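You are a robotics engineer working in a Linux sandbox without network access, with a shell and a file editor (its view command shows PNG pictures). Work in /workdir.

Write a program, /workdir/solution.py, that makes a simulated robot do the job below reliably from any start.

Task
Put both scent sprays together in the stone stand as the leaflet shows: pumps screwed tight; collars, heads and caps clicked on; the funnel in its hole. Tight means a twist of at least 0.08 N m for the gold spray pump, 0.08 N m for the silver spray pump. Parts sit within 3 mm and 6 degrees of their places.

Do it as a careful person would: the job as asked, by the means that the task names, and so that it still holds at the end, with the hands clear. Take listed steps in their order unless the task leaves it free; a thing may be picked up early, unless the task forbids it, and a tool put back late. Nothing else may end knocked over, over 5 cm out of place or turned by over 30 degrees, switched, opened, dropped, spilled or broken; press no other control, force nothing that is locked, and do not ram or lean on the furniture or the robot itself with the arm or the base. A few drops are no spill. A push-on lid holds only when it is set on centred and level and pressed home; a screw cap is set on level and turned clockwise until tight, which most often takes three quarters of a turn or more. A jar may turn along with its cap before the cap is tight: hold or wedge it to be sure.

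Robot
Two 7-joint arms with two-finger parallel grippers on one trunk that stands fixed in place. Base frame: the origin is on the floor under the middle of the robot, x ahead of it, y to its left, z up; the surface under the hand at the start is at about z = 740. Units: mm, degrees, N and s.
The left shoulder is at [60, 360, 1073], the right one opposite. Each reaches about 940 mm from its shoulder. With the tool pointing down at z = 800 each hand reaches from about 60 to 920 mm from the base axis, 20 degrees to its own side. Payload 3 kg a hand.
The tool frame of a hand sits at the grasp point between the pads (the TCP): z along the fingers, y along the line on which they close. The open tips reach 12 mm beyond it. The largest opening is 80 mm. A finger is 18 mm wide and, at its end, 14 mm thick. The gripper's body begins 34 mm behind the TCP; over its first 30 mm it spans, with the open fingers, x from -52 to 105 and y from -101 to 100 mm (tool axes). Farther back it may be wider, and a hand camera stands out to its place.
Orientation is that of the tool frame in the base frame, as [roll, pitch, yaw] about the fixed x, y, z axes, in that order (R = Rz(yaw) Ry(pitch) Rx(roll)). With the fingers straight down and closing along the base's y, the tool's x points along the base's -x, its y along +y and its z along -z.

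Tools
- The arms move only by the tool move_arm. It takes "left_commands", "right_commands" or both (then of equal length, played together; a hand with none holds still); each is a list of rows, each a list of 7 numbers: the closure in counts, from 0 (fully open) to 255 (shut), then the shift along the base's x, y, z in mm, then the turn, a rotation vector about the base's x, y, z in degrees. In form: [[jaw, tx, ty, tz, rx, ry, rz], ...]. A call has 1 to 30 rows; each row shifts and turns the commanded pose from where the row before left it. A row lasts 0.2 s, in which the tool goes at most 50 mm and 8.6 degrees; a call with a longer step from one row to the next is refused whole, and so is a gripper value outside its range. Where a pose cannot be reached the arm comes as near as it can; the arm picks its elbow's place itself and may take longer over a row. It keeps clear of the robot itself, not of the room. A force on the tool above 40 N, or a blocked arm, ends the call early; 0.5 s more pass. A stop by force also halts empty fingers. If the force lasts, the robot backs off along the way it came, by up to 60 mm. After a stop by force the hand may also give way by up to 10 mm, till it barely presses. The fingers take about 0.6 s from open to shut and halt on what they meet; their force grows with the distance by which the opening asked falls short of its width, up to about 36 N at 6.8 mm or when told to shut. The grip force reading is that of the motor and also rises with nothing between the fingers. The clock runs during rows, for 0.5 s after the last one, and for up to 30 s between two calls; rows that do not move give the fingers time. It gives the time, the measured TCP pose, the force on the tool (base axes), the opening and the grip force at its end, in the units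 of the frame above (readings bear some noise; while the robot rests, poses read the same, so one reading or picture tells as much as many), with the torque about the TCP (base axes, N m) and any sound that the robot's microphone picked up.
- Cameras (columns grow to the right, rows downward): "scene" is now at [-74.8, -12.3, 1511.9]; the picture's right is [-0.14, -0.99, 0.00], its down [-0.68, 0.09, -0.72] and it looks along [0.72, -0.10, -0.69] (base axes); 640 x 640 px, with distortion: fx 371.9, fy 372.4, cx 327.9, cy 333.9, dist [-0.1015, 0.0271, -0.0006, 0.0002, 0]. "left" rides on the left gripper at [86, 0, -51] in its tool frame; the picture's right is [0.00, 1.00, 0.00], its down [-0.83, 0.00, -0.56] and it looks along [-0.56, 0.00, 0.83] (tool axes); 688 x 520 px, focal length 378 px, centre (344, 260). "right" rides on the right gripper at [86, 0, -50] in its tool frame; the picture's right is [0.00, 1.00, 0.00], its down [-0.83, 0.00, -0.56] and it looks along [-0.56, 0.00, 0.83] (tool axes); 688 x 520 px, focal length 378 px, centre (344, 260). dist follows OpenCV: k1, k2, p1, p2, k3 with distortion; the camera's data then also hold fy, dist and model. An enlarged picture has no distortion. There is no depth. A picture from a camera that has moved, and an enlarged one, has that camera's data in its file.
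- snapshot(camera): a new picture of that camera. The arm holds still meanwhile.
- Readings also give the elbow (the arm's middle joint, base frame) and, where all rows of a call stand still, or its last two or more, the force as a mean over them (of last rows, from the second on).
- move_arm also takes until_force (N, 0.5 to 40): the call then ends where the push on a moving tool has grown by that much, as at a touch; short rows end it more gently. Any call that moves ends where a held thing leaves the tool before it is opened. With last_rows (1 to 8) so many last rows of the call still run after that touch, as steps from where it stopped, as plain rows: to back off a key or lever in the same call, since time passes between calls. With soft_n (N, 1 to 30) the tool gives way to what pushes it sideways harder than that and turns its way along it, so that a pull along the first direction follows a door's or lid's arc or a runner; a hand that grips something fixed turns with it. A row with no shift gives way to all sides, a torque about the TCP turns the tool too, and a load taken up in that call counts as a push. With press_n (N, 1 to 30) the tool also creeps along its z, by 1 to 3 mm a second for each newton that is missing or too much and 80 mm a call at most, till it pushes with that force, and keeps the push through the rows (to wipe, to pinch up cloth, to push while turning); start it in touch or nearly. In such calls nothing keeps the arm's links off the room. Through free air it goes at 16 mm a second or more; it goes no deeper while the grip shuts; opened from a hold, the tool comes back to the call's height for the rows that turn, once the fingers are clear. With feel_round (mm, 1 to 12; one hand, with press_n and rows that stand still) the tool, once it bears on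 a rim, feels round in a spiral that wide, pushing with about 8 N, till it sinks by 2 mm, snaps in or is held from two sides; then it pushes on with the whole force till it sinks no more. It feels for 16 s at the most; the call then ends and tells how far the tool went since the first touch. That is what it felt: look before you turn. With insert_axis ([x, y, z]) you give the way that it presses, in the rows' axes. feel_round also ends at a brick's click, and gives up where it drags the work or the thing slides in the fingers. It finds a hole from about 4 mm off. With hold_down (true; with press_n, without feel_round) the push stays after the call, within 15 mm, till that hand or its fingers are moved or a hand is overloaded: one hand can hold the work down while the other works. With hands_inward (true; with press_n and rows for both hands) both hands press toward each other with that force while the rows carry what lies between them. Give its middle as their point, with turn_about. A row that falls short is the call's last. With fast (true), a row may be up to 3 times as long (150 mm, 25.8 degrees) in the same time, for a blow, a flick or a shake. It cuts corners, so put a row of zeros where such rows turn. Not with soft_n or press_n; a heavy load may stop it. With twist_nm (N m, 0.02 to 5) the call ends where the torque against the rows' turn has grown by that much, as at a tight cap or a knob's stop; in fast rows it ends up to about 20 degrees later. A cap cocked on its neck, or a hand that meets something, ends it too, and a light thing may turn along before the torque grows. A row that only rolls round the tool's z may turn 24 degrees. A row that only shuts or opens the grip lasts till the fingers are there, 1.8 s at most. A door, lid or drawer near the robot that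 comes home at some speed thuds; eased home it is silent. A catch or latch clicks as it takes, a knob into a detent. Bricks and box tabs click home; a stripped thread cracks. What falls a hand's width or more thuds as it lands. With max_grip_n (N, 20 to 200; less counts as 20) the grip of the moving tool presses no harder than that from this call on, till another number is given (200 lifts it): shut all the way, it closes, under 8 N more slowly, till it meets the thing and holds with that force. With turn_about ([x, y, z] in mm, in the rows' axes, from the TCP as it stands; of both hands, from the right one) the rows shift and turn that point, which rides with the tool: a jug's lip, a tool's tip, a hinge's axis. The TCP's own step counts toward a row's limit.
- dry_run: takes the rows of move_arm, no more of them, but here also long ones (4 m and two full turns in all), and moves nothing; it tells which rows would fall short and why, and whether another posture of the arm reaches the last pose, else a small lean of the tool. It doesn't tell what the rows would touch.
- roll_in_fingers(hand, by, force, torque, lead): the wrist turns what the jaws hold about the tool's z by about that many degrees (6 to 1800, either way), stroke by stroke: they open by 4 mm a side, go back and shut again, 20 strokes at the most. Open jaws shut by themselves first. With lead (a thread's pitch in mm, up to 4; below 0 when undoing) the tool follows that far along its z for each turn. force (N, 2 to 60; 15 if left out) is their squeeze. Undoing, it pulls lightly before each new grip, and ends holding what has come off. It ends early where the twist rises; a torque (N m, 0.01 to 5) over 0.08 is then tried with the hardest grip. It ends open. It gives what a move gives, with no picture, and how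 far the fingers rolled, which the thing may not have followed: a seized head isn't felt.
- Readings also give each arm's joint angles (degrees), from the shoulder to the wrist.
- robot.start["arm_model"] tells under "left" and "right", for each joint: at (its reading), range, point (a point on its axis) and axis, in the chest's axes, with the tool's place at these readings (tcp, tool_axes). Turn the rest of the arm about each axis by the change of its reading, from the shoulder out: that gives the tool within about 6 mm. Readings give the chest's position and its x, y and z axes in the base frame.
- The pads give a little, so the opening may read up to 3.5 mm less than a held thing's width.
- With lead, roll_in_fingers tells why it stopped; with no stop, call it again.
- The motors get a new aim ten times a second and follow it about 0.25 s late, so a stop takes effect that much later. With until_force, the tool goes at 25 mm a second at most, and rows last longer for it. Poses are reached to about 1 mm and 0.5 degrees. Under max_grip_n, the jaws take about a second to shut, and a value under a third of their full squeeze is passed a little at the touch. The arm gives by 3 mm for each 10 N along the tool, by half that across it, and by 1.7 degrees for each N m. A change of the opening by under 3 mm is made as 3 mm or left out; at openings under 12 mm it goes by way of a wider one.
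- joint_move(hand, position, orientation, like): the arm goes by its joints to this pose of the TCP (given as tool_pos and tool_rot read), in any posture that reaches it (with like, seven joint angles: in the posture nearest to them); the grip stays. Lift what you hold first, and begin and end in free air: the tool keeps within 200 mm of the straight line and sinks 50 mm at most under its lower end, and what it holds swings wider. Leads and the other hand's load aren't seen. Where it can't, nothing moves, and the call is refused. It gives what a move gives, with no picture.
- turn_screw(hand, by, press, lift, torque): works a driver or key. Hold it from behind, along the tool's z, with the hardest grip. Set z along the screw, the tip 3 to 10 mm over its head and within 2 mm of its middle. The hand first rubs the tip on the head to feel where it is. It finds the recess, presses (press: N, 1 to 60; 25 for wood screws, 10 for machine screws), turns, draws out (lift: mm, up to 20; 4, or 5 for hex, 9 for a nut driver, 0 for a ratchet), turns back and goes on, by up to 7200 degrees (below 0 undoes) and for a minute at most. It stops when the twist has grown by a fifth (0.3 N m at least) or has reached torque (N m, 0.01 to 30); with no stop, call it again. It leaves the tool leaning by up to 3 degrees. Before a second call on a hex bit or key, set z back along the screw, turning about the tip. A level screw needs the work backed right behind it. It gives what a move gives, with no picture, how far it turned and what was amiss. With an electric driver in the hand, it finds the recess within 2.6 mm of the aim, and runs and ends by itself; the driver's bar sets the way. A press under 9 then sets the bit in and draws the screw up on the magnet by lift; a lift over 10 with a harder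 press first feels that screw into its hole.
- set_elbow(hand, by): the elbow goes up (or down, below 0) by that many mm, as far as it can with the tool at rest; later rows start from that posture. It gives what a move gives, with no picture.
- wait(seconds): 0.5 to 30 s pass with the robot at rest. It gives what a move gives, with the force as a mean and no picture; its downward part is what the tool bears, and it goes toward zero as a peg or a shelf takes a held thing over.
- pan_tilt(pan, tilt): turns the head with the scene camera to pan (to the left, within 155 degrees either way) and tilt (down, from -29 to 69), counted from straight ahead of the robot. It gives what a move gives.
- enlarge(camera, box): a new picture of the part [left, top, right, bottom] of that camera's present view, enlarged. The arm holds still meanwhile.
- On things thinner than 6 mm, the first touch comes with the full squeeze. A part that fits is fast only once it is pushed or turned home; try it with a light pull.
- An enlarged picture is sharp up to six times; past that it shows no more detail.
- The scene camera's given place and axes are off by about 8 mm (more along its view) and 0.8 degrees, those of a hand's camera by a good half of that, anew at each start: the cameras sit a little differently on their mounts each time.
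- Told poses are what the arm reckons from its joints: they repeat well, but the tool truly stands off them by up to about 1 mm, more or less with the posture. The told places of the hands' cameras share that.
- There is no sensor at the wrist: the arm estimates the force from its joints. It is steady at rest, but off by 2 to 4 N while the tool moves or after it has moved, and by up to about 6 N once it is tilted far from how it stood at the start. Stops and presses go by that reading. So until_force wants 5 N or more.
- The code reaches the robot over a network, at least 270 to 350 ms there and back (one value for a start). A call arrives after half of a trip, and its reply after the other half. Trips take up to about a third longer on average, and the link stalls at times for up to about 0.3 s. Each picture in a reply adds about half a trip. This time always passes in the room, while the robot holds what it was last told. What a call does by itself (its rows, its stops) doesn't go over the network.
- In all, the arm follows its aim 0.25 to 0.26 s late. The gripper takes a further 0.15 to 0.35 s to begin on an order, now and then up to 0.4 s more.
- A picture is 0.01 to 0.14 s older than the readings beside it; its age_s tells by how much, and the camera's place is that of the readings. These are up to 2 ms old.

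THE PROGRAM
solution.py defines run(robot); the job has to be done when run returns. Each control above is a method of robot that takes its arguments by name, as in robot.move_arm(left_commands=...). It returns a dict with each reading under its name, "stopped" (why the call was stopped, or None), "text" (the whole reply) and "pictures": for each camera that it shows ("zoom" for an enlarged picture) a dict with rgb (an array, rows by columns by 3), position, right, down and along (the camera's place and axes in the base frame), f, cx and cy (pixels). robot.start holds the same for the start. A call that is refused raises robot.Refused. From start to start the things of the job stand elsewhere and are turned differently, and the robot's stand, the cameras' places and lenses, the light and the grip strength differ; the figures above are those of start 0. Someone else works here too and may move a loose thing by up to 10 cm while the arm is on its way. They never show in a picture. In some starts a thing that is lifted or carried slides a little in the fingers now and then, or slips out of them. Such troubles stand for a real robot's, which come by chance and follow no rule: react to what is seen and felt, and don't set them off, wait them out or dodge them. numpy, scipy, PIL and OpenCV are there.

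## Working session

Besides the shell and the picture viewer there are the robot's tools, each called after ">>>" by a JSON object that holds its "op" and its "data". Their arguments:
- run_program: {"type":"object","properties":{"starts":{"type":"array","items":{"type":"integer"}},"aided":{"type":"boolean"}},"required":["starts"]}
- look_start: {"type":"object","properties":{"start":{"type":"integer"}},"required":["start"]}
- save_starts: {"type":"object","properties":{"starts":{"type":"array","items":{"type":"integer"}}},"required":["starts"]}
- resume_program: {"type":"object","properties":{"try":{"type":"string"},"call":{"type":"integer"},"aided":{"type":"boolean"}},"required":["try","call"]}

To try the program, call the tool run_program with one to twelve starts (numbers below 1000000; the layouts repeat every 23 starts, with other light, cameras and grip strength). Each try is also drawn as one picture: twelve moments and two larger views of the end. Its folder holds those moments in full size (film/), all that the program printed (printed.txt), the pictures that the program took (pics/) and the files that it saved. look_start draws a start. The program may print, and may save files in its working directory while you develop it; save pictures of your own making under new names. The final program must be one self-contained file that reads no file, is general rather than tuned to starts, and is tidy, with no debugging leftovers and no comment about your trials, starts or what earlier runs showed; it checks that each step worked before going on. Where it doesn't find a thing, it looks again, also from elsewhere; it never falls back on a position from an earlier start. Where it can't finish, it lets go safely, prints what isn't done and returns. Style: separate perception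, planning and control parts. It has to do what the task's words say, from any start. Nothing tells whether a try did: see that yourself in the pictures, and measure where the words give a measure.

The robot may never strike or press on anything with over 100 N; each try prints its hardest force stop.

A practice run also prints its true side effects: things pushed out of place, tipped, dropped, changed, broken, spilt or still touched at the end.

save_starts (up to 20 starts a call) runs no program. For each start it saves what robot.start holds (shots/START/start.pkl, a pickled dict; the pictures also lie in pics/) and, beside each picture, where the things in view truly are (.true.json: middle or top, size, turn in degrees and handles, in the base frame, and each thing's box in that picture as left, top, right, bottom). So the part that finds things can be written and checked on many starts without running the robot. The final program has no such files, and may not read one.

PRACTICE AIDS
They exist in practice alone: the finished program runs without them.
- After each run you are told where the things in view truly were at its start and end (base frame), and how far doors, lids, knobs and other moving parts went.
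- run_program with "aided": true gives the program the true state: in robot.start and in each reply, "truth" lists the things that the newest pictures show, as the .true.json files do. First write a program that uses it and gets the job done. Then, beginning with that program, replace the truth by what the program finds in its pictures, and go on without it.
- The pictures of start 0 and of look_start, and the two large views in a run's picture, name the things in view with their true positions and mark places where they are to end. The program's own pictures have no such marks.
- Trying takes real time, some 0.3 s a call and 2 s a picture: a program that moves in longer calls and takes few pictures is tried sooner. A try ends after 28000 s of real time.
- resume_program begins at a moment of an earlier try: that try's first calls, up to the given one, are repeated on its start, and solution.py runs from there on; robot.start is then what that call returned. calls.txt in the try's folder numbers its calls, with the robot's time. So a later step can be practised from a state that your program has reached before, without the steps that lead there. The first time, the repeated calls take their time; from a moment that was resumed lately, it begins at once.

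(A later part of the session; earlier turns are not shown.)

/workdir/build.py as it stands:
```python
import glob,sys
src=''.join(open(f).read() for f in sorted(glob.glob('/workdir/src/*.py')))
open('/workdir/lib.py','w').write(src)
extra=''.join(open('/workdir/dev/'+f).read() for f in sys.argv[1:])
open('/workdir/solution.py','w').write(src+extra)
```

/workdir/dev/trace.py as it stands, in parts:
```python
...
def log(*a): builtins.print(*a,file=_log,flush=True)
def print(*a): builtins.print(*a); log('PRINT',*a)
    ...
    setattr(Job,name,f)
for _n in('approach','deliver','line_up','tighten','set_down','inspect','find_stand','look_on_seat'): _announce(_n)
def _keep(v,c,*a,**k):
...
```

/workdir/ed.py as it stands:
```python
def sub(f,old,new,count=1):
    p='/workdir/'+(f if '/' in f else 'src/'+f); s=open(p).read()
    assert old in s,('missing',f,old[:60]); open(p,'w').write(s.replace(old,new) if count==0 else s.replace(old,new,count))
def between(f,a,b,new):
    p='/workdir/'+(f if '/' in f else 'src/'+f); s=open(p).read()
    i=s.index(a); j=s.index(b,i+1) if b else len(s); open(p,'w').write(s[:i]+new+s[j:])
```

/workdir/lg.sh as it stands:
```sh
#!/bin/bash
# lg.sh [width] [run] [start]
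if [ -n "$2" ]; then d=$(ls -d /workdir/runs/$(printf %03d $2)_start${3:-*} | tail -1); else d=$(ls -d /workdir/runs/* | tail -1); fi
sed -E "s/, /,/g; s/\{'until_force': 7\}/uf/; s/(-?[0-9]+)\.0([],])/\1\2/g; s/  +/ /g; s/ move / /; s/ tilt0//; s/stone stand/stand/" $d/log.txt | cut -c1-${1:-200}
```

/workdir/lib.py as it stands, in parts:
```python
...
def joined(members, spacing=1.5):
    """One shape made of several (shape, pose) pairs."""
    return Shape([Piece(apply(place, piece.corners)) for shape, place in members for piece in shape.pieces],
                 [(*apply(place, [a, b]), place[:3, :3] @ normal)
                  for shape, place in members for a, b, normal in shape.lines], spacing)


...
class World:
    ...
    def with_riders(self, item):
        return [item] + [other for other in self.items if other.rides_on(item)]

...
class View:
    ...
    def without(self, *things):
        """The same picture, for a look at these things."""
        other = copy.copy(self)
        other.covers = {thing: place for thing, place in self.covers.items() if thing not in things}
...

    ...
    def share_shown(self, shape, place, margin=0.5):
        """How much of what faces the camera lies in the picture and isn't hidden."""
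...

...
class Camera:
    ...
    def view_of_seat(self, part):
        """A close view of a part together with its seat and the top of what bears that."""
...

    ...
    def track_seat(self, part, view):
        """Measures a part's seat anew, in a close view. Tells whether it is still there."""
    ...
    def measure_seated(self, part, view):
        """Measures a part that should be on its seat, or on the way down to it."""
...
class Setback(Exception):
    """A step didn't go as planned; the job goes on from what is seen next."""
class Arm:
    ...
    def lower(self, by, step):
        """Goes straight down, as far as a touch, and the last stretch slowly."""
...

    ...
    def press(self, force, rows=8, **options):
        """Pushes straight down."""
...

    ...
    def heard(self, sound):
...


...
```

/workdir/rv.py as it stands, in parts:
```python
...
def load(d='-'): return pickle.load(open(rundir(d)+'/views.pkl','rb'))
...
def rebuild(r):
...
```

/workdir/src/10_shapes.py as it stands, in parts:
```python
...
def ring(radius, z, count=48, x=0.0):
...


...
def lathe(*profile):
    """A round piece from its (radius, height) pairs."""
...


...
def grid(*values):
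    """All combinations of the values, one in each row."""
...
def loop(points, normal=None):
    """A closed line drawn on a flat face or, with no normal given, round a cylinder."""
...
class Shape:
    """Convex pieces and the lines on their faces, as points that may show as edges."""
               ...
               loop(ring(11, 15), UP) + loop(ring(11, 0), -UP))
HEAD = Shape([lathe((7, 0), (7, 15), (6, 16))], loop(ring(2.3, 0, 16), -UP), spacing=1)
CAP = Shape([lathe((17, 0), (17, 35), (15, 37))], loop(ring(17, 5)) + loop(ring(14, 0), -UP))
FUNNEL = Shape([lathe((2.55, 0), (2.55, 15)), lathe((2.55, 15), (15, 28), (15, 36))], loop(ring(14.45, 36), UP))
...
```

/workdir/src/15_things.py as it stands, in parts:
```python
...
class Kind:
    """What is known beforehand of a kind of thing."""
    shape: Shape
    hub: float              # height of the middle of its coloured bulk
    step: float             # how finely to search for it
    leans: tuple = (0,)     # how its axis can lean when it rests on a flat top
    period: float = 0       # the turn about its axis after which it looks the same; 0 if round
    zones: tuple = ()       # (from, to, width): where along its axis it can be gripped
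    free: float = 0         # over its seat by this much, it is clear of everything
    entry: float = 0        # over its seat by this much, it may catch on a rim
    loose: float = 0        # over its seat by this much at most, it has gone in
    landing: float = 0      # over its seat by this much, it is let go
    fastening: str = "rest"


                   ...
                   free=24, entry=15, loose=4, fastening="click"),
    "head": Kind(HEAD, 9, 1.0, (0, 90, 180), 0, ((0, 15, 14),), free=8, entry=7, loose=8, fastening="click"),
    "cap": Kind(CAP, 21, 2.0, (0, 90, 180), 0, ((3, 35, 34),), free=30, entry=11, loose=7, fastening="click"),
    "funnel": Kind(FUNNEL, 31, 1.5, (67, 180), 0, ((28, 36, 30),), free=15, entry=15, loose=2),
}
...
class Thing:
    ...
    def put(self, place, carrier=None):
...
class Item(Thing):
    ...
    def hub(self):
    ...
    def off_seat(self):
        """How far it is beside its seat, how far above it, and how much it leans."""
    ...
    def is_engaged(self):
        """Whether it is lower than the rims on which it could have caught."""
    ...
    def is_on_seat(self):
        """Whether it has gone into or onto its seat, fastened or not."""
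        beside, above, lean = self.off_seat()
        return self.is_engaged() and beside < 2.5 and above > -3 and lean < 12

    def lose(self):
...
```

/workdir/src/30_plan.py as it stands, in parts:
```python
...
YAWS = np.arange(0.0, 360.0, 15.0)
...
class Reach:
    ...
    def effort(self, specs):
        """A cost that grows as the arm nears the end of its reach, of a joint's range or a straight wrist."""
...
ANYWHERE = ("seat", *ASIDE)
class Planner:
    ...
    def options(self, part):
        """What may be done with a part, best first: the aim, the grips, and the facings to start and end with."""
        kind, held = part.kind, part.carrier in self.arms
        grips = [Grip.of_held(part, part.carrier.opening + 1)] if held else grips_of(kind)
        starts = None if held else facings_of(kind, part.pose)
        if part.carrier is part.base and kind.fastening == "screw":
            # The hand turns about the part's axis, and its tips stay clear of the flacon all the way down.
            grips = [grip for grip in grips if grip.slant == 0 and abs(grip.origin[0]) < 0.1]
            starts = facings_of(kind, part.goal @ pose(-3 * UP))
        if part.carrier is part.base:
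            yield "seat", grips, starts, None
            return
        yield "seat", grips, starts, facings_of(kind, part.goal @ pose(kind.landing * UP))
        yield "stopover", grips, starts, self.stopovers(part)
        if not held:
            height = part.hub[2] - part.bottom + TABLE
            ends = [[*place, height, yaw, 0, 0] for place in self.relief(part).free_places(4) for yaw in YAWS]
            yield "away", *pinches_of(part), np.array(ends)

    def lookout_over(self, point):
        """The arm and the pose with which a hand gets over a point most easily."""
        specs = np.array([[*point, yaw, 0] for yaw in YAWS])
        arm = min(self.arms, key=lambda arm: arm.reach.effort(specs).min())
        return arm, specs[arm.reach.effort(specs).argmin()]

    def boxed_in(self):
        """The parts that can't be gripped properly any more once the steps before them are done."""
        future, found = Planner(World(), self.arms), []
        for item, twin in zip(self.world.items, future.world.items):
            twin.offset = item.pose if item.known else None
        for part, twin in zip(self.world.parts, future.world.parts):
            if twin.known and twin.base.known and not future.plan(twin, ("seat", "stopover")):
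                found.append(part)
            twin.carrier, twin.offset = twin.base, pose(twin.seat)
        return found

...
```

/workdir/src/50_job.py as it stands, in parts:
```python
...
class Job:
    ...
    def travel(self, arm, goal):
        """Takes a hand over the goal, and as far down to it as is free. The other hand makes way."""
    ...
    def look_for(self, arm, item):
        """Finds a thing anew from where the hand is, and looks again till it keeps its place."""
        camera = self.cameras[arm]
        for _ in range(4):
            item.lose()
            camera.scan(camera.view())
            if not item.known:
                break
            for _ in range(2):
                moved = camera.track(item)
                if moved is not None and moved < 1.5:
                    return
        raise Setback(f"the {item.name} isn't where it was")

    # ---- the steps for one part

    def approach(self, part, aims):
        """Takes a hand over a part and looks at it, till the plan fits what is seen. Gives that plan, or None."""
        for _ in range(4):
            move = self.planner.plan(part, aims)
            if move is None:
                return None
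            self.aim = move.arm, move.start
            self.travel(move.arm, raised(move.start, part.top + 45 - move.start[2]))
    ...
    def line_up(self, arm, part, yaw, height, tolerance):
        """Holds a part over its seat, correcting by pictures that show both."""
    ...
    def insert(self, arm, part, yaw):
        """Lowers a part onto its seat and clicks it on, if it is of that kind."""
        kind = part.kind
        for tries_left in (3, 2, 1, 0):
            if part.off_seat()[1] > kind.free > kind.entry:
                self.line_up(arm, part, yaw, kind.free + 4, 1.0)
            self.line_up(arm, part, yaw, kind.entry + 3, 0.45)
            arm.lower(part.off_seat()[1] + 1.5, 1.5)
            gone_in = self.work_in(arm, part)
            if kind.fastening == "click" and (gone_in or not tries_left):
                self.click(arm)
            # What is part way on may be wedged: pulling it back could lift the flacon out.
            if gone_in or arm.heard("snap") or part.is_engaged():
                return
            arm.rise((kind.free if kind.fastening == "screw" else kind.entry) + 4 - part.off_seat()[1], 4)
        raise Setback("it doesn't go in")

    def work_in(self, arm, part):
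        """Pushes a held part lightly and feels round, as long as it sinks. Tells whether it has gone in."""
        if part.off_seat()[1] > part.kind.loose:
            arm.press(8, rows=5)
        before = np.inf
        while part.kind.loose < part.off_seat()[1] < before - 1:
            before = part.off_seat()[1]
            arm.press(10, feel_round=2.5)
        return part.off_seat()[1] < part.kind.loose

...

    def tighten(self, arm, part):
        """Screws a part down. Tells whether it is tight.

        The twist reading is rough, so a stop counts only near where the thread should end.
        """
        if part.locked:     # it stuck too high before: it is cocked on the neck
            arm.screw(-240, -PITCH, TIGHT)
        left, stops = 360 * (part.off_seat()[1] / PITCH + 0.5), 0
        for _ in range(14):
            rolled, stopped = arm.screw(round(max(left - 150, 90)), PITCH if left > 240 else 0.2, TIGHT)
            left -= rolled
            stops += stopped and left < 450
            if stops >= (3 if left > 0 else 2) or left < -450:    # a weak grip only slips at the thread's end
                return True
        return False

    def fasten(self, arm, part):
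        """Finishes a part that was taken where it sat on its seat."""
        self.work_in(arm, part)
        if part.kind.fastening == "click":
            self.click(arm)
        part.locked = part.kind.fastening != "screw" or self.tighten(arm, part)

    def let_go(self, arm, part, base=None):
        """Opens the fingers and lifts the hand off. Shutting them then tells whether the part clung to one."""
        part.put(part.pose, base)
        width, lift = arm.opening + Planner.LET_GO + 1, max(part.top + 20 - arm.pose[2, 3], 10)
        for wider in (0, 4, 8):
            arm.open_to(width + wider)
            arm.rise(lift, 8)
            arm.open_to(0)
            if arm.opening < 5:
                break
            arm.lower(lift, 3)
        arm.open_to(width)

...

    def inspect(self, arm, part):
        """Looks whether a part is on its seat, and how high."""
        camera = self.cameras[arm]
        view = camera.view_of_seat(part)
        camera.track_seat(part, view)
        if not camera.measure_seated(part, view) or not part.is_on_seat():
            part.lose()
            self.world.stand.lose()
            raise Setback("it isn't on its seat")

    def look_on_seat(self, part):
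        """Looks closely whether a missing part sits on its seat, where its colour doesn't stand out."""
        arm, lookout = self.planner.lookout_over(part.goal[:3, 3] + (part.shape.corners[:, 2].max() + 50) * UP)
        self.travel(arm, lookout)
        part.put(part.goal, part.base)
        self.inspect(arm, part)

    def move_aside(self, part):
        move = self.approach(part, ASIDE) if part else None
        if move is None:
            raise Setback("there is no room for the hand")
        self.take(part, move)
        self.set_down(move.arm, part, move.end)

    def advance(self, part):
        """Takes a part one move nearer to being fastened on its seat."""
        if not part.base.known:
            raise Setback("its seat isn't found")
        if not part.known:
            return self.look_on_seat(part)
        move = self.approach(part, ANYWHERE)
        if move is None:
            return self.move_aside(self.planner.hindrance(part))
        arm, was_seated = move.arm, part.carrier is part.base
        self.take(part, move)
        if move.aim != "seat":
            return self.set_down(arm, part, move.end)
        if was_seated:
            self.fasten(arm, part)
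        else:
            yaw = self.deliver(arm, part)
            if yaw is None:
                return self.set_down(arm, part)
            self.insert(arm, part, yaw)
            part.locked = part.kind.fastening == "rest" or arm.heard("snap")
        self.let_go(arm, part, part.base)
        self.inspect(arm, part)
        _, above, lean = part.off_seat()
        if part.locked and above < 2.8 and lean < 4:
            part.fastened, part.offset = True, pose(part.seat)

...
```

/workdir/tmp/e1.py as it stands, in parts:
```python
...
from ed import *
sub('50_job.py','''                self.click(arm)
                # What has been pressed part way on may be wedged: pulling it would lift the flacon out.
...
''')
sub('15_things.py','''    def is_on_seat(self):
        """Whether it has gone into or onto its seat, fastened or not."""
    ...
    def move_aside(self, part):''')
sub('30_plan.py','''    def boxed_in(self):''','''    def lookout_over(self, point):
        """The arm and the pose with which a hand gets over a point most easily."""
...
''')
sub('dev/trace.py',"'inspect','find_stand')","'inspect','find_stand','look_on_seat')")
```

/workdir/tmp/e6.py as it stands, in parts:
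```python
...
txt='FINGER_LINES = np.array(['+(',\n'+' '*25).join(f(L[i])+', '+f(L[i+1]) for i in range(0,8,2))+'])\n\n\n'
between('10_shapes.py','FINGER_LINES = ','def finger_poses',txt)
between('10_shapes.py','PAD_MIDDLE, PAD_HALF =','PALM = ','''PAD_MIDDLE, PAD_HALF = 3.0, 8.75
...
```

```bash
cd /workdir && cat > tmp/e2.py <<'EOF'
import sys; sys.path.insert(0,'/workdir')
from ed import *
sub('10_shapes.py','lathe((7, 0), (7, 15), (6, 16))','lathe((7.05, 0), (7.05, 15.1), (6.05, 16.13))')
sub('10_shapes.py','CAP = Shape([lathe((17, 0), (17, 35), (15, 37))], loop(ring(17, 5)) +','CAP = Shape([lathe((17.08, 0), (17.08, 35.15), (15.07, 37.17))], loop(ring(17.08, 5)) +')
sub('15_things.py','entry=7, loose=8,','entry=7, loose=6.7,')
between('50_job.py','        for tries_left in (3, 2, 1, 0):','            # What is part way on','''        for _ in range(4):
            if part.off_seat()[1] > kind.free > kind.entry:
                self.line_up(arm, part, yaw, kind.free + 4, 1.0)
            self.line_up(arm, part, yaw, kind.entry + 3, 0.45)
            arm.lower(part.off_seat()[1] + 1.5, 1.5)
            self.push_home(arm, part)
''')
sub('50_job.py','if gone_in or arm.heard("snap") or part.is_engaged():','if arm.heard("snap") or part.is_engaged():')
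between('50_job.py','    def work_in(','    def tighten(','''    def push_home(self, arm, part):
        """Pushes a held part lightly and feels round, as long as it sinks. Once it is in, it may be clicked on."""
        if part.off_seat()[1] > part.kind.loose:
            arm.press(8, rows=5)
        before = np.inf
        while part.kind.loose < part.off_seat()[1] < before - 1:
            before = part.off_seat()[1]
            arm.press(10, feel_round=2.5)
        if part.kind.fastening == "click" and part.off_seat()[1] < part.kind.loose:
            arm.press(18)
            if part.is_engaged():
                arm.press(30)
            arm.press(2, rows=5)

''')
between('50_job.py','    def fasten(','    def let_go(','')
sub('50_job.py','''            self.fasten(arm, part)
''','''            self.push_home(arm, part)
            part.locked = part.kind.fastening != "screw" or self.tighten(arm, part)
''')
between('50_job.py','    def look_on_seat(','    def move_aside(','')
sub('50_job.py','''            if part.carrier is part.base:
                self.inspect(move.arm, part)
            else:
                self.look_for(move.arm, part)
''','''            self.examine(move.arm, part)
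''')
between('50_job.py','    def inspect(','    def move_aside(','')
sub('50_job.py','''    # ---- the steps for one part
''','''    def inspect(self, arm, part):
        """Looks whether a part is on its seat, and how high."""
        camera = self.cameras[arm]
        view = camera.view_of_seat(part)
        camera.track_seat(part, view)
        if not camera.measure_seated(part, view) or not part.is_on_seat():
            part.lose()
            self.world.stand.lose()
            raise Setback("it isn't on its seat")

    def examine(self, arm, part):
        if part.carrier is part.base:
            self.inspect(arm, part)
        else:
            self.look_for(arm, part)

    def look_from_above(self, part):
        arm, lookout = self.planner.lookout_over(part)
        self.travel(arm, lookout)
        self.examine(arm, part)

    # ---- the steps for one part
''')
sub('50_job.py','''        if not part.known:
            return self.look_on_seat(part)
        move = self.approach(part, ANYWHERE)
''','''        if not part.known:      # it may be on its seat, where its colour doesn't stand out
            part.put(part.goal, part.base)
            return self.look_from_above(part)
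        move = self.approach(part, ANYWHERE)
        if move is None:        # it may have been misjudged from afar
            self.look_from_above(part)
            move = self.approach(part, ANYWHERE)
''')
between('30_plan.py','    def lookout_over(','    def boxed_in(','''    def lookout_over(self, part):
        """The arm and the pose with which a hand gets over a part most easily."""
        specs = grid(part.hub[:1], part.hub[1:2], [part.top + 50], YAWS, (0, 15, 30))
        costs = {arm: arm.reach.effort(specs) + (specs[:, 4] / 30) ** 2 for arm in self.arms}
        arm = min(costs, key=lambda arm: costs[arm].min())
        return arm, specs[costs[arm].argmin()]

''')
sub('dev/trace.py',"'look_on_seat')","'look_from_above')")
EOF
python3 tmp/e2.py && python3 build.py trace.py && sed -n '/def insert/,/def recover/p' src/50_job.py
```

```text
    def insert(self, arm, part, yaw):
        """Lowers a part onto its seat and clicks it on, if it is of that kind."""
        kind = part.kind
        for _ in range(4):
            if part.off_seat()[1] > kind.free > kind.entry:
                self.line_up(arm, part, yaw, kind.free + 4, 1.0)
            self.line_up(arm, part, yaw, kind.entry + 3, 0.45)
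            arm.lower(part.off_seat()[1] + 1.5, 1.5)
            self.push_home(arm, part)
            # What is part way on may be wedged: pulling it back could lift the flacon out.
            if arm.heard("snap") or part.is_engaged():
                return
            arm.rise((kind.free if kind.fastening == "screw" else kind.entry) + 4 - part.off_seat()[1], 4)
        raise Setback("it doesn't go in")

    def push_home(self, arm, part):
        """Pushes a held part lightly and feels round, as long as it sinks. Once it is in, it may be clicked on."""
        if part.off_seat()[1] > part.kind.loose:
            arm.press(8, rows=5)
        before = np.inf
        while part.kind.loose < part.off_seat()[1] < before - 1:
            before = part.off_seat()[1]
            arm.press(10, feel_round=2.5)
        if part.kind.fastening == "click" and part.off_seat()[1] < part.kind.loose:
            arm.press(18)
            if part.is_engaged():
                arm.press(30)
            arm.press(2, rows=5)

    def tighten(self, arm, part):
        """Screws a part down. Tells whether it is tight.

        The twist reading is rough, so a stop counts only near where the thread should end.
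        """
        if part.locked:     # it stuck too high before: it is cocked on the neck
            arm.screw(-240, -PITCH, TIGHT)
        left, stops = 360 * (part.off_seat()[1] / PITCH + 0.5), 0
        for _ in range(14):
            rolled, stopped = arm.screw(round(max(left - 150, 90)), PITCH if left > 240 else 0.2, TIGHT)
            left -= rolled
            stops += stopped and left < 450
            if stops >= (3 if left > 0 else 2) or left < -450:    # a weak grip only slips at the thread's end
                return True
        return False

    def let_go(self, arm, part, base=None):
        """Opens the fingers and lifts the hand off. Shutting them then tells whether the part clung to one."""
        part.put(part.pose, base)
        width, lift = arm.opening + Planner.LET_GO + 1, max(part.top + 20 - arm.pose[2, 3], 10)
        for wider in (0, 4, 8):
            arm.open_to(width + wider)
            arm.rise(lift, 8)
            arm.open_to(0)
            if arm.opening < 5:
                break
            arm.lower(lift, 3)
        arm.open_to(width)

    def set_down(self, arm, part, spec=None):
        """Puts a held part down at a free place."""
        if spec is None:
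            self.survey()
            move = self.planner.plan(part, ["stopover"]) if part.base.known else None
            places = self.planner.relief(part).free_places(1) or [part.hub[:2]]
            spec = move.end if move else arm.spec + (*(places[0] - part.hub[:2]), 0, 0, 0)
        self.travel(arm, spec)
        arm.lower(part.bottom - TABLE + 1.5, 3)
        self.let_go(arm, part)

    def move_aside(self, part):
        move = self.approach(part, ASIDE) if part else None
        if move is None:
            raise Setback("there is no room for the hand")
        self.take(part, move)
        self.set_down(move.arm, part, move.end)

    def advance(self, part):
        """Takes a part one move nearer to being fastened on its seat."""
        if not part.base.known:
            raise Setback("its seat isn't found")
        if not part.known:      # it may be on its seat, where its colour doesn't stand out
            part.put(part.goal, part.base)
            return self.look_from_above(part)
        move = self.approach(part, ANYWHERE)
        if move is None:        # it may have been misjudged from afar
            self.look_from_above(part)
            move = self.approach(part, ANYWHERE)
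        if move is None:
            return self.move_aside(self.planner.hindrance(part))
        arm, was_seated = move.arm, part.carrier is part.base
        self.take(part, move)
        if move.aim != "seat":
            return self.set_down(arm, part, move.end)
        if was_seated:
            self.push_home(arm, part)
            part.locked = part.kind.fastening != "screw" or self.tighten(arm, part)
        else:
            yaw = self.deliver(arm, part)
            if yaw is None:
                return self.set_down(arm, part)
            self.insert(arm, part, yaw)
            part.locked = part.kind.fastening == "rest" or arm.heard("snap")
        self.let_go(arm, part, part.base)
        self.inspect(arm, part)
        _, above, lean = part.off_seat()
        if part.locked and above < 2.8 and lean < 4:
            part.fastened, part.offset = True, pose(part.seat)

    def recover(self):
```

```bash
cd /workdir && cat > tmp/e3.py <<'EOF'
import sys; sys.path.insert(0,'/workdir')
from ed import *
sub('50_job.py','''            arm.press(18)
            if part.is_engaged():
                arm.press(30)
''','''            for force in (18, 24, 30):
                arm.press(force)
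                if arm.heard("snap") or not part.is_engaged():
                    break
''')
sub('15_things.py','return self.is_engaged() and beside < 2.5 and above > -3 and lean < 12','return (self.is_engaged() or above < self.kind.loose) and above > -3 and beside < 2.5 and lean < 12')
EOF
python3 tmp/e3.py && python3 build.py trace.py; ./lg.sh 400 28 19 | sed -E 's/ q\[[^]]*\]//' | grep -E "^(== (approach|deliver|tighten|set_down)|PRINT)| roll [lr]" | awk '{print}' | cut -c1-150 | sed -n 1,70p
```

```text
== approach pink flacon 
== deliver right pink flacon
== approach blue flacon 
== deliver left blue flacon
== approach gold pump 
== deliver left gold pump
== approach gold pump 
== tighten left gold pump
 [292] roll l {'by': 943,'force': 20,'torque': 0.2,'lead': 2.0} -> [562,141.2,826.8] F[1.1,-0.5,0] w32.2 {'fingers rolled': 943,'strokes': 8}
 [301] roll l {'by': 90,'force': 20,'torque': 0.2,'lead': 0.2} -> [561.2,142,827] F[1.2,-0.1,0.6] w32.2 {'fingers rolled': 90,'strokes': 2}
 [316] roll l {'by': 90,'force': 20,'torque': 0.2,'lead': 0.2} -> [561.1,142.3,827.5] F[1.3,-0.7,-0.4] w32.2 {'fingers rolled': 90,'strokes': 2}
 [340] roll l {'by': 90,'force': 20,'torque': 0.2,'lead': 0.2} -> [561.3,142.4,828.8] F[1.4,0.1,0] w31.8 {'fingers rolled': 90,'strokes': 2}
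 [356] roll l {'by': 90,'force': 20,'torque': 0.2,'lead': 0.2} -> [561,142.2,828.7] F[1.5,-1,-0.1] w31.8 STOP the twist at the wrist rose to the torqu
 [372] roll l {'by': 90,'force': 20,'torque': 0.2,'lead': 0.2} -> [560.4,142,828.3] F[1.3,-0.8,0.4] w31.8 STOP the twist at the wrist rose to the torq
== approach silver pump 
== set_down right silver pump 
== approach silver pump 
== deliver right silver pump
== approach silver pump 
== tighten right silver pump
 [599] roll r {'by': 1037,'force': 20,'torque': 0.2,'lead': 2.0} -> [494.2,153.9,826.1] F[-0.8,0.4,-0.3] w32.9 {'fingers rolled': 973,'strokes': 8}
 [617] roll r {'by': 90,'force': 20,'torque': 0.2,'lead': 0.2} -> [493.4,153.3,826] F[-0.5,0.1,-0.3] w31.8 {'fingers rolled': 90,'strokes': 3}
 [633] roll r {'by': 90,'force': 20,'torque': 0.2,'lead': 0.2} -> [493.4,153.5,826.4] F[0.5,-0.4,1.4] w31.8 {'fingers rolled': 90,'strokes': 2}
 [648] roll r {'by': 90,'force': 20,'torque': 0.2,'lead': 0.2} -> [493.5,153.6,826.5] F[1.2,-1.4,-0.3] w31.8 {'fingers rolled': 90,'strokes': 2}
 [670] roll r {'by': 90,'force': 20,'torque': 0.2,'lead': 0.2} -> [493.9,152.5,825.9] F[1,-0.4,-0.3] w31.8 {'fingers rolled': 90,'strokes': 2}
 [686] roll r {'by': 90,'force': 20,'torque': 0.2,'lead': 0.2} -> [493.9,152.2,826.2] F[-0.2,-1.7,-1.2] w31.8 {'fingers rolled': 90,'strokes': 2}
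 [711] roll r {'by': 90,'force': 20,'torque': 0.2,'lead': 0.2} -> [494.6,152.3,826.3] F[1.2,-0.7,-0.7] w31.8 {'fingers rolled': 90,'strokes': 3}
 [727] roll r {'by': 90,'force': 20,'torque': 0.2,'lead': 0.2} -> [494.2,152.1,826.3] F[-0.8,-1,-1.1] w31.8 {'fingers rolled': 90,'strokes': 2}
 [750] roll r {'by': 90,'force': 20,'torque': 0.2,'lead': 0.2} -> [494.8,152.4,825.8] F[1.4,-1.1,-0.3] w31.8 {'fingers rolled': 90,'strokes': 2}
== approach gold collar 
== deliver right gold collar
== approach silver collar 
== deliver left silver collar
== approach gold head 
== deliver right gold head
== approach silver head 
== deliver left silver head
== approach red cap 
== deliver left red cap
== approach red cap 
== approach red cap 
== approach red cap 
== approach red cap 
== approach red cap 
== approach red cap 
== approach red cap 
== approach red cap 
== approach red cap 
== approach blue cap 
== deliver left blue cap
== approach funnel 
== deliver right funnel
PRINT Both sprays are put together.
```

```bash
cd /workdir && ./lg.sh 400 28 19 | sed -E 's/ q\[[^]]*\]//' | awk '/== deliver left red cap/{c++} c>=1' | grep -E "seat v|seated|press_n|held" | head -48 | cut -c1-150; python3 - <<'EOF'
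import rv
V=rv.load('28:19'); print([k for k,r in enumerate(V) if any(n=='red cap' for n,_ in r['fits'])])
EOF
```

```text
 held red cap v128 s0.62 True o[ 3.04 -0.26 29.64] slant 7.6 spin 0.0 T[564,142] [859,896] 
 held red cap v129 s0.59 True o[ 3.01 -0.27 29.68] slant 7.6 spin 0.0 T[564,141] [848,886] 
 seat v129 s0.74 [0.68 0.74 0.74 0.68] True goal [563.73 141.35 813.5 ] miss [ 0.25 0.07 34.98] lean 0.3 
 held red cap v130 s0.59 True o[ 3.05 -0.26 29.66] slant 7.6 spin 0.0 T[564,141] [827,865] 
 seat v130 s0.77 [0.71 0.77 0.77 0.69] True goal [563.56 141.12 813.44] miss [ 0.48 0.34 14.36] lean 0.4 
 held red cap v131 s0.68 True o[ 3.08 -0.26 29.65] slant 7.6 spin 0.0 T[564,141] [827,865] 
 seat v131 s0.77 [0.71 0.77 0.77 0.69] True goal [563.46 141.42 813.7 ] miss [-0.09 0.28 13.91] lean 0.3 
 [1022] l 8x j255 [0,0,0,0,0,0] {'press_n': 18} -> [564.3,142.2,845] F[-2.3,2.3,17.6] w32.9 
 [1024] l 8x j255 [0,0,0,0,0,0] {'press_n': 30} -> [564.4,141.7,844.2] F[-7,3.9,31.3] w32.9 {'heard': 'snap'}
 [1026] l 5x j255 [0,0,0,0,0,0] {'press_n': 2} -> [563.8,142,844.2] F[2.1,0.5,2.7] w32.9 
 seat v132 s0.64 [0.68 0.5 0.64 0.63] True goal [563.04 142.71 812.06] miss [ 0.44 -0.4 0.71] lean 0.2 
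 seated red cap v132 s0.70 True [0.1 3.42 0.03] T[563,141] [814,851] 
 seat v133 s0.71 [0.68 0.49 0.49 0.71] True goal [563.53 141.79 812.51] miss [-0.1 -0.03 3.42] lean 0.0 
 seated red cap v133 s0.72 True [0.44 2.03 0.13] T[563,141] [814,851] 
 [1046] l 8x j255 [0,0,0,0,0,0] {'press_n': 18} -> [563.8,141.2,843.5] F[-3.5,1.7,18] w33.7 
 [1049] l 8x j255 [0,0,0,0,0,0] {'press_n': 30} -> [564.1,141,843.4] F[-5.9,2,29] w33.7 
 [1051] l 5x j255 [0,0,0,0,0,0] {'press_n': 2} -> [563.3,141.6,843.5] F[2.6,-2.1,2.8] w33.7 
 seat v134 s0.67 [0.67 0. 0.67 0.64] True goal [563.02 142.69 811.97] miss [-0.03 -0.39 1.83] lean 0.4 
 seated red cap v134 s0.72 True [0.09 3.36 0.06] T[563,142] [814,851] 
 seat v135 s0.71 [0.69 0. 0. 0.71] True goal [563.4 141.25 812.57] miss [-0.09 -0.02 3.36] lean 0.1 
 seated red cap v135 s0.72 True [0.03 1.23 0.1 ] T[563,142] [814,851] 
 [1072] l 8x j255 [0,0,0,0,0,0] {'press_n': 18} -> [564.1,140.3,844.2] F[-3.3,1.2,18.7] w32.9 
 [1074] l 8x j255 [0,0,0,0,0,0] {'press_n': 30} -> [564.5,139.9,844.2] F[-7.1,3,30.3] w32.9 
 [1076] l 5x j255 [0,0,0,0,0,0] {'press_n': 2} -> [563.6,140.3,844.3] F[2.6,0,1.7] w32.9 
 seat v136 s0.66 [0.66 0. 0.66 0.65] True goal [563.24 142.35 811.72] miss [ 0.23 -0.5 1.12] lean 0.4 
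 seated red cap v136 s0.71 True [0.07 3.41 0.05] T[564,141] [814,851] 
 seat v137 s0.71 [0.68 0. 0. 0.71] True goal [563.43 141.28 812.54] miss [-0.07 -0.02 3.41] lean 0.1 
 seated red cap v137 s0.72 True [0.07 1.58 0.14] T[564,141] [814,851] 
 [1098] l 8x j255 [0,0,0,0,0,0] {'press_n': 18} -> [564.2,140.6,843.3] F[-3.1,1.9,18.2] w33.7 
 [1100] l 8x j255 [0,0,0,0,0,0] {'press_n': 30} -> [564.6,140.1,843.2] F[-6.1,2.6,31.4] w33.7 
 [1102] l 5x j255 [0,0,0,0,0,0] {'press_n': 2} -> [564,140.4,843.3] F[1.7,-1.1,3.3] w33.7 
 seat v138 s0.66 [0.67 0. 0.66 0.65] True goal [563.56 142.4 812.06] miss [ 0.67 -0.71 1.08] lean 0.3 
 seated red cap v138 s0.72 True [0.09 3.37 0.02] T[564,141] [814,851] 
 seat v139 s0.71 [0.68 0.51 0.51 0.71] True goal [564.25 141.65 812.82] miss [-0.08 -0.02 3.37] lean 0.0 
 seated red cap v139 s0.72 True [0.45 1.88 0.18] T[564,141] [814,851] 
 [1124] l 8x j255 [0,0,0,0,0,0] {'press_n': 18} -> [564.4,140.8,844.3] F[-2.3,-0.1,19.3] w32.6 
 [1126] l 8x j255 [0,0,0,0,0,0] {'press_n': 30} -> [564.9,140.5,844.2] F[-6,2.1,30.4] w32.6 
 [1128] l 5x j255 [0,0,0,0,0,0] {'press_n': 2} -> [564.3,141.2,844.3] F[1.3,-1.1,4.7] w32.6 
 seat v140 s0.64 [0.68 0.41 0.64 0.64] True goal [563.56 142.72 812.51] miss [ 0.2 -0.48 1.38] lean 0.4 
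 seated red cap v140 s0.71 True [0.04 3.24 0.07] T[564,141] [814,851] 
 seat v141 s0.71 [0.68 0. 0. 0.71] True goal [564. 141.42 812.62] miss [-0.04 -0.01 3.24] lean 0.1 
 seated red cap v141 s0.73 True [0.16 1.26 0.06] T[564,141] [814,851] 
 [1150] l 8x j255 [0,0,0,0,0,0] {'press_n': 18} -> [565.1,141.5,843.6] F[-5,1.8,17.6] w33.3 
 [1152] l 8x j255 [0,0,0,0,0,0] {'press_n': 30} -> [565.2,141.1,843.4] F[-6.5,2,28.1] w32.9 
 [1154] l 5x j255 [0,0,0,0,0,0] {'press_n': 2} -> [565.1,141.7,843.6] F[1.3,-2.7,1.9] w32.9 
 seat v142 s0.65 [0.67 0.54 0.63 0.65] True goal [563.9 142.8 812.31] miss [ 1.36 -0.5 1.37] lean 0.4 
 seated red cap v142 s0.72 True [0.1 3.26 0.06] T[564,141] [814,851] 
 seat v143 s0.71 [0.68 0. 0. 0.71] True goal [563.98 141.37 812.68] miss [-0.1 -0.02 3.26] lean 0.1 
[4, 123, 124, 125, 126, 128, 129, 130, 131, 132, 133, 134, 135, 136, 137, 138, 139, 140, 141, 142, 143, 144, 145, 146, 147, 148, 149, 150, 158, 159, 160, 167, 168, 169, 170, 171, 172]
```

```bash
cd /workdir && python3 - <<'EOF'
import re,glob,collections,numpy as np
E=collections.defaultdict(list)
for d in glob.glob('runs/028_*'):
    seen=set()
    for l in open(d+'/log.txt'):
        m=re.match(r' seated (.*?) v\d+ s([\d.]+) True \[(.*?)\] T\[.*?\] \[(\d+)',l)
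        if m and (m[1],m[4]) not in seen: seen.add((m[1],m[4])); E[m[1].split()[-1],int(m[4])//3].append((float(m[3].split()[1]),float(m[2])))
for k in sorted(E): a=np.array(E[k]); print(k,np.sort(a[:,0]).round(1),'min score',a[:,1].min())
EOF
```

```text
('cap', 271) [-0.1 -0.1  0.3  0.3  0.5  0.5  0.5  0.5  3.2  3.4  3.4  3.6] min score 0.7
('collar', 270) [0.3 0.3 0.4 0.4 0.4 0.4 0.4 0.4 0.4 0.5 0.5 0.5 0.5 0.6] min score 0.69
('flacon', 249) [-0.3  0.3  0.3  0.4  0.5  0.5  0.7  0.7  0.8  0.8  1.   1.   1.   1.
  1.2] min score 0.6
('funnel', 249) [-1.5 -0.8 -0.1  1.2] min score 0.56
('funnel', 250) [-0.7 -0.7] min score 0.75
('head', 275) [0.3 0.4 0.5 0.5 0.5 0.6 0.6 0.6 0.7 0.7 0.7 0.8 0.8] min score 0.56
('pump', 253) [-0.5 -0.5 -0.3 -0.2  0.2  0.4  0.4  0.4  0.5  0.6  0.6  0.8  0.9  1.2] min score 0.57
('pump', 255) [4.7 4.8 4.8 4.8 4.9 4.9 4.9 5.3 5.5 5.7 5.7 5.8 6.2 6.4] min score 0.58
```

```bash
cd /workdir && grep -E "seated (red|blue) cap.* 3\.[0-9]+ " runs/028_*/log.txt | cut -c1-110 | awk -F/ '!s[$2]++'; python3 rv.py 28:19 132,133 2 700
```

```text
runs/028_start16/log.txt: seated blue cap v135 s0.71 True [0.12 3.21 0.16] T[692.0, -29.0] [814.0, 851.0] tilt
runs/028_start17/log.txt: seated red cap v120 s0.71 True [0.06 3.62 0.08] T[727.0, 83.0] [814.0, 851.0] tilt0 
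runs/028_start18/log.txt: seated red cap v118 s0.70 True [0.05 3.45 0.05] T[674.0, -4.0] [814.0, 851.0] tilt0 
runs/028_start19/log.txt: seated red cap v132 s0.70 True [0.1  3.42 0.03] T[563.0, 141.0] [814.0, 851.0] tilt0
```

View /workdir/tmp/m.png

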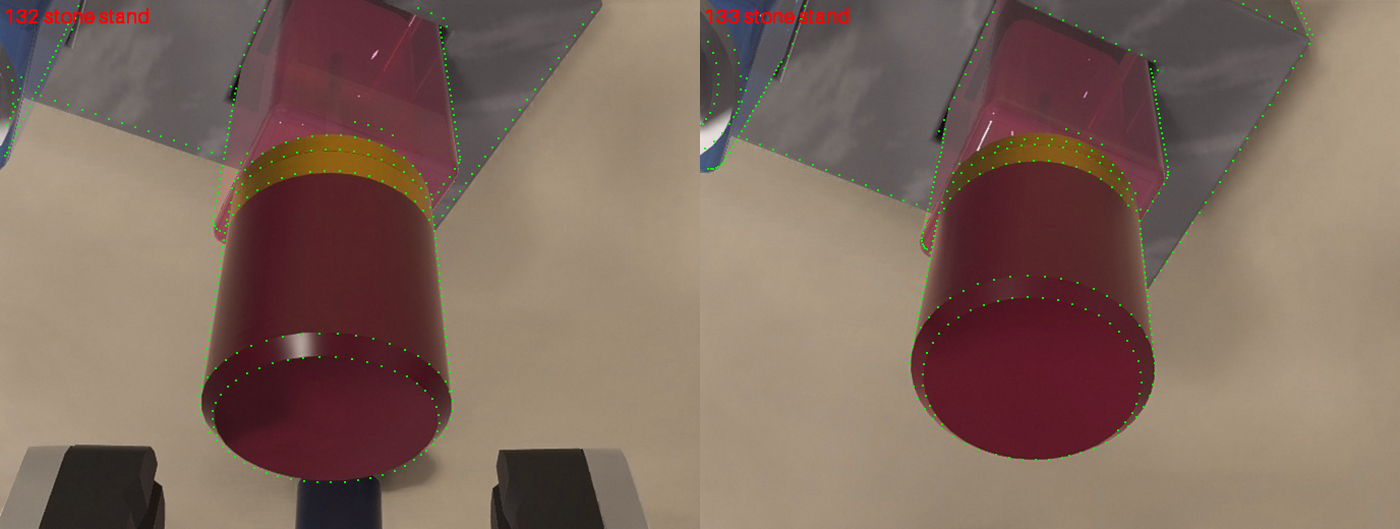

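```bash
cd /workdir && export OMP_NUM_THREADS=1 && cat > tmp/d15.py <<'EOF'
import sys,glob; sys.path.insert(0,'/workdir')
import rv, numpy as np, collections
from lib import *
E=collections.defaultdict(list)
for tag in ('28:16','28:17','28:18','28:32','28:8'):
    for r in rv.load(tag):
        names=[n for n,_ in r['fits']]
        if 'stone stand' not in names or len(names)<3: continue
        held=[n for n,(P,c) in r['world'].items() if c==r['side']]
        W,by,arm,v=rv.rebuild(r); p=by[held[0] if held else names[-1]]
        if p.base is None or p.base is W.stand: continue
        shown=[i for i in W.with_riders(W.stand) if i is not p and i.carrier is p.base] or [p.base]
        shape=joined([(i.shape,inverse(p.goal)@i.pose) for i in shown])
        E[p.name.split()[-1],'held' if held else 'seated'].append(v.without(*shown).share_shown(shape,p.goal))
for k in sorted(E): print(k,np.percentile(E[k],[0,25,50,75,100]).round(2))
EOF
python3 tmp/d15.py
```

```text
('cap', 'held') [0.18 0.2  0.23 0.53 0.58]
('cap', 'seated') [0.04 0.07 0.08 0.08 0.1 ]
('collar', 'held') [0.08 0.1  0.12 0.23 0.38]
('collar', 'seated') [0.25 0.37 0.42 0.46 0.47]
('head', 'held') [0.5  0.53 0.55 0.62 0.76]
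('head', 'seated') [0.44 0.44 0.44 0.45 0.45]
('pump', 'held') [0.18 0.52 0.58 0.61 0.68]
('pump', 'seated') [0.31 0.32 0.42 0.47 0.54]
```

```bash
cd /workdir && python3 - <<'EOF'
from ed import *
sub('15_things.py','''    landing: float = 0 ''','''    home: float = 2.8       # over its seat by this much at most, as seen, it is all the way down
    landing: float = 0 ''')
sub('15_things.py','''((3, 35, 34),), free=30, entry=11, loose=7, fastening="click"),''','''((3, 35, 34),),
                free=30, entry=11, loose=7, home=4.5, fastening="click"),''')
sub('50_job.py','above < 2.8 and','above < part.kind.home and')
EOF
python3 build.py trace.py
```

```text
(no output)
```

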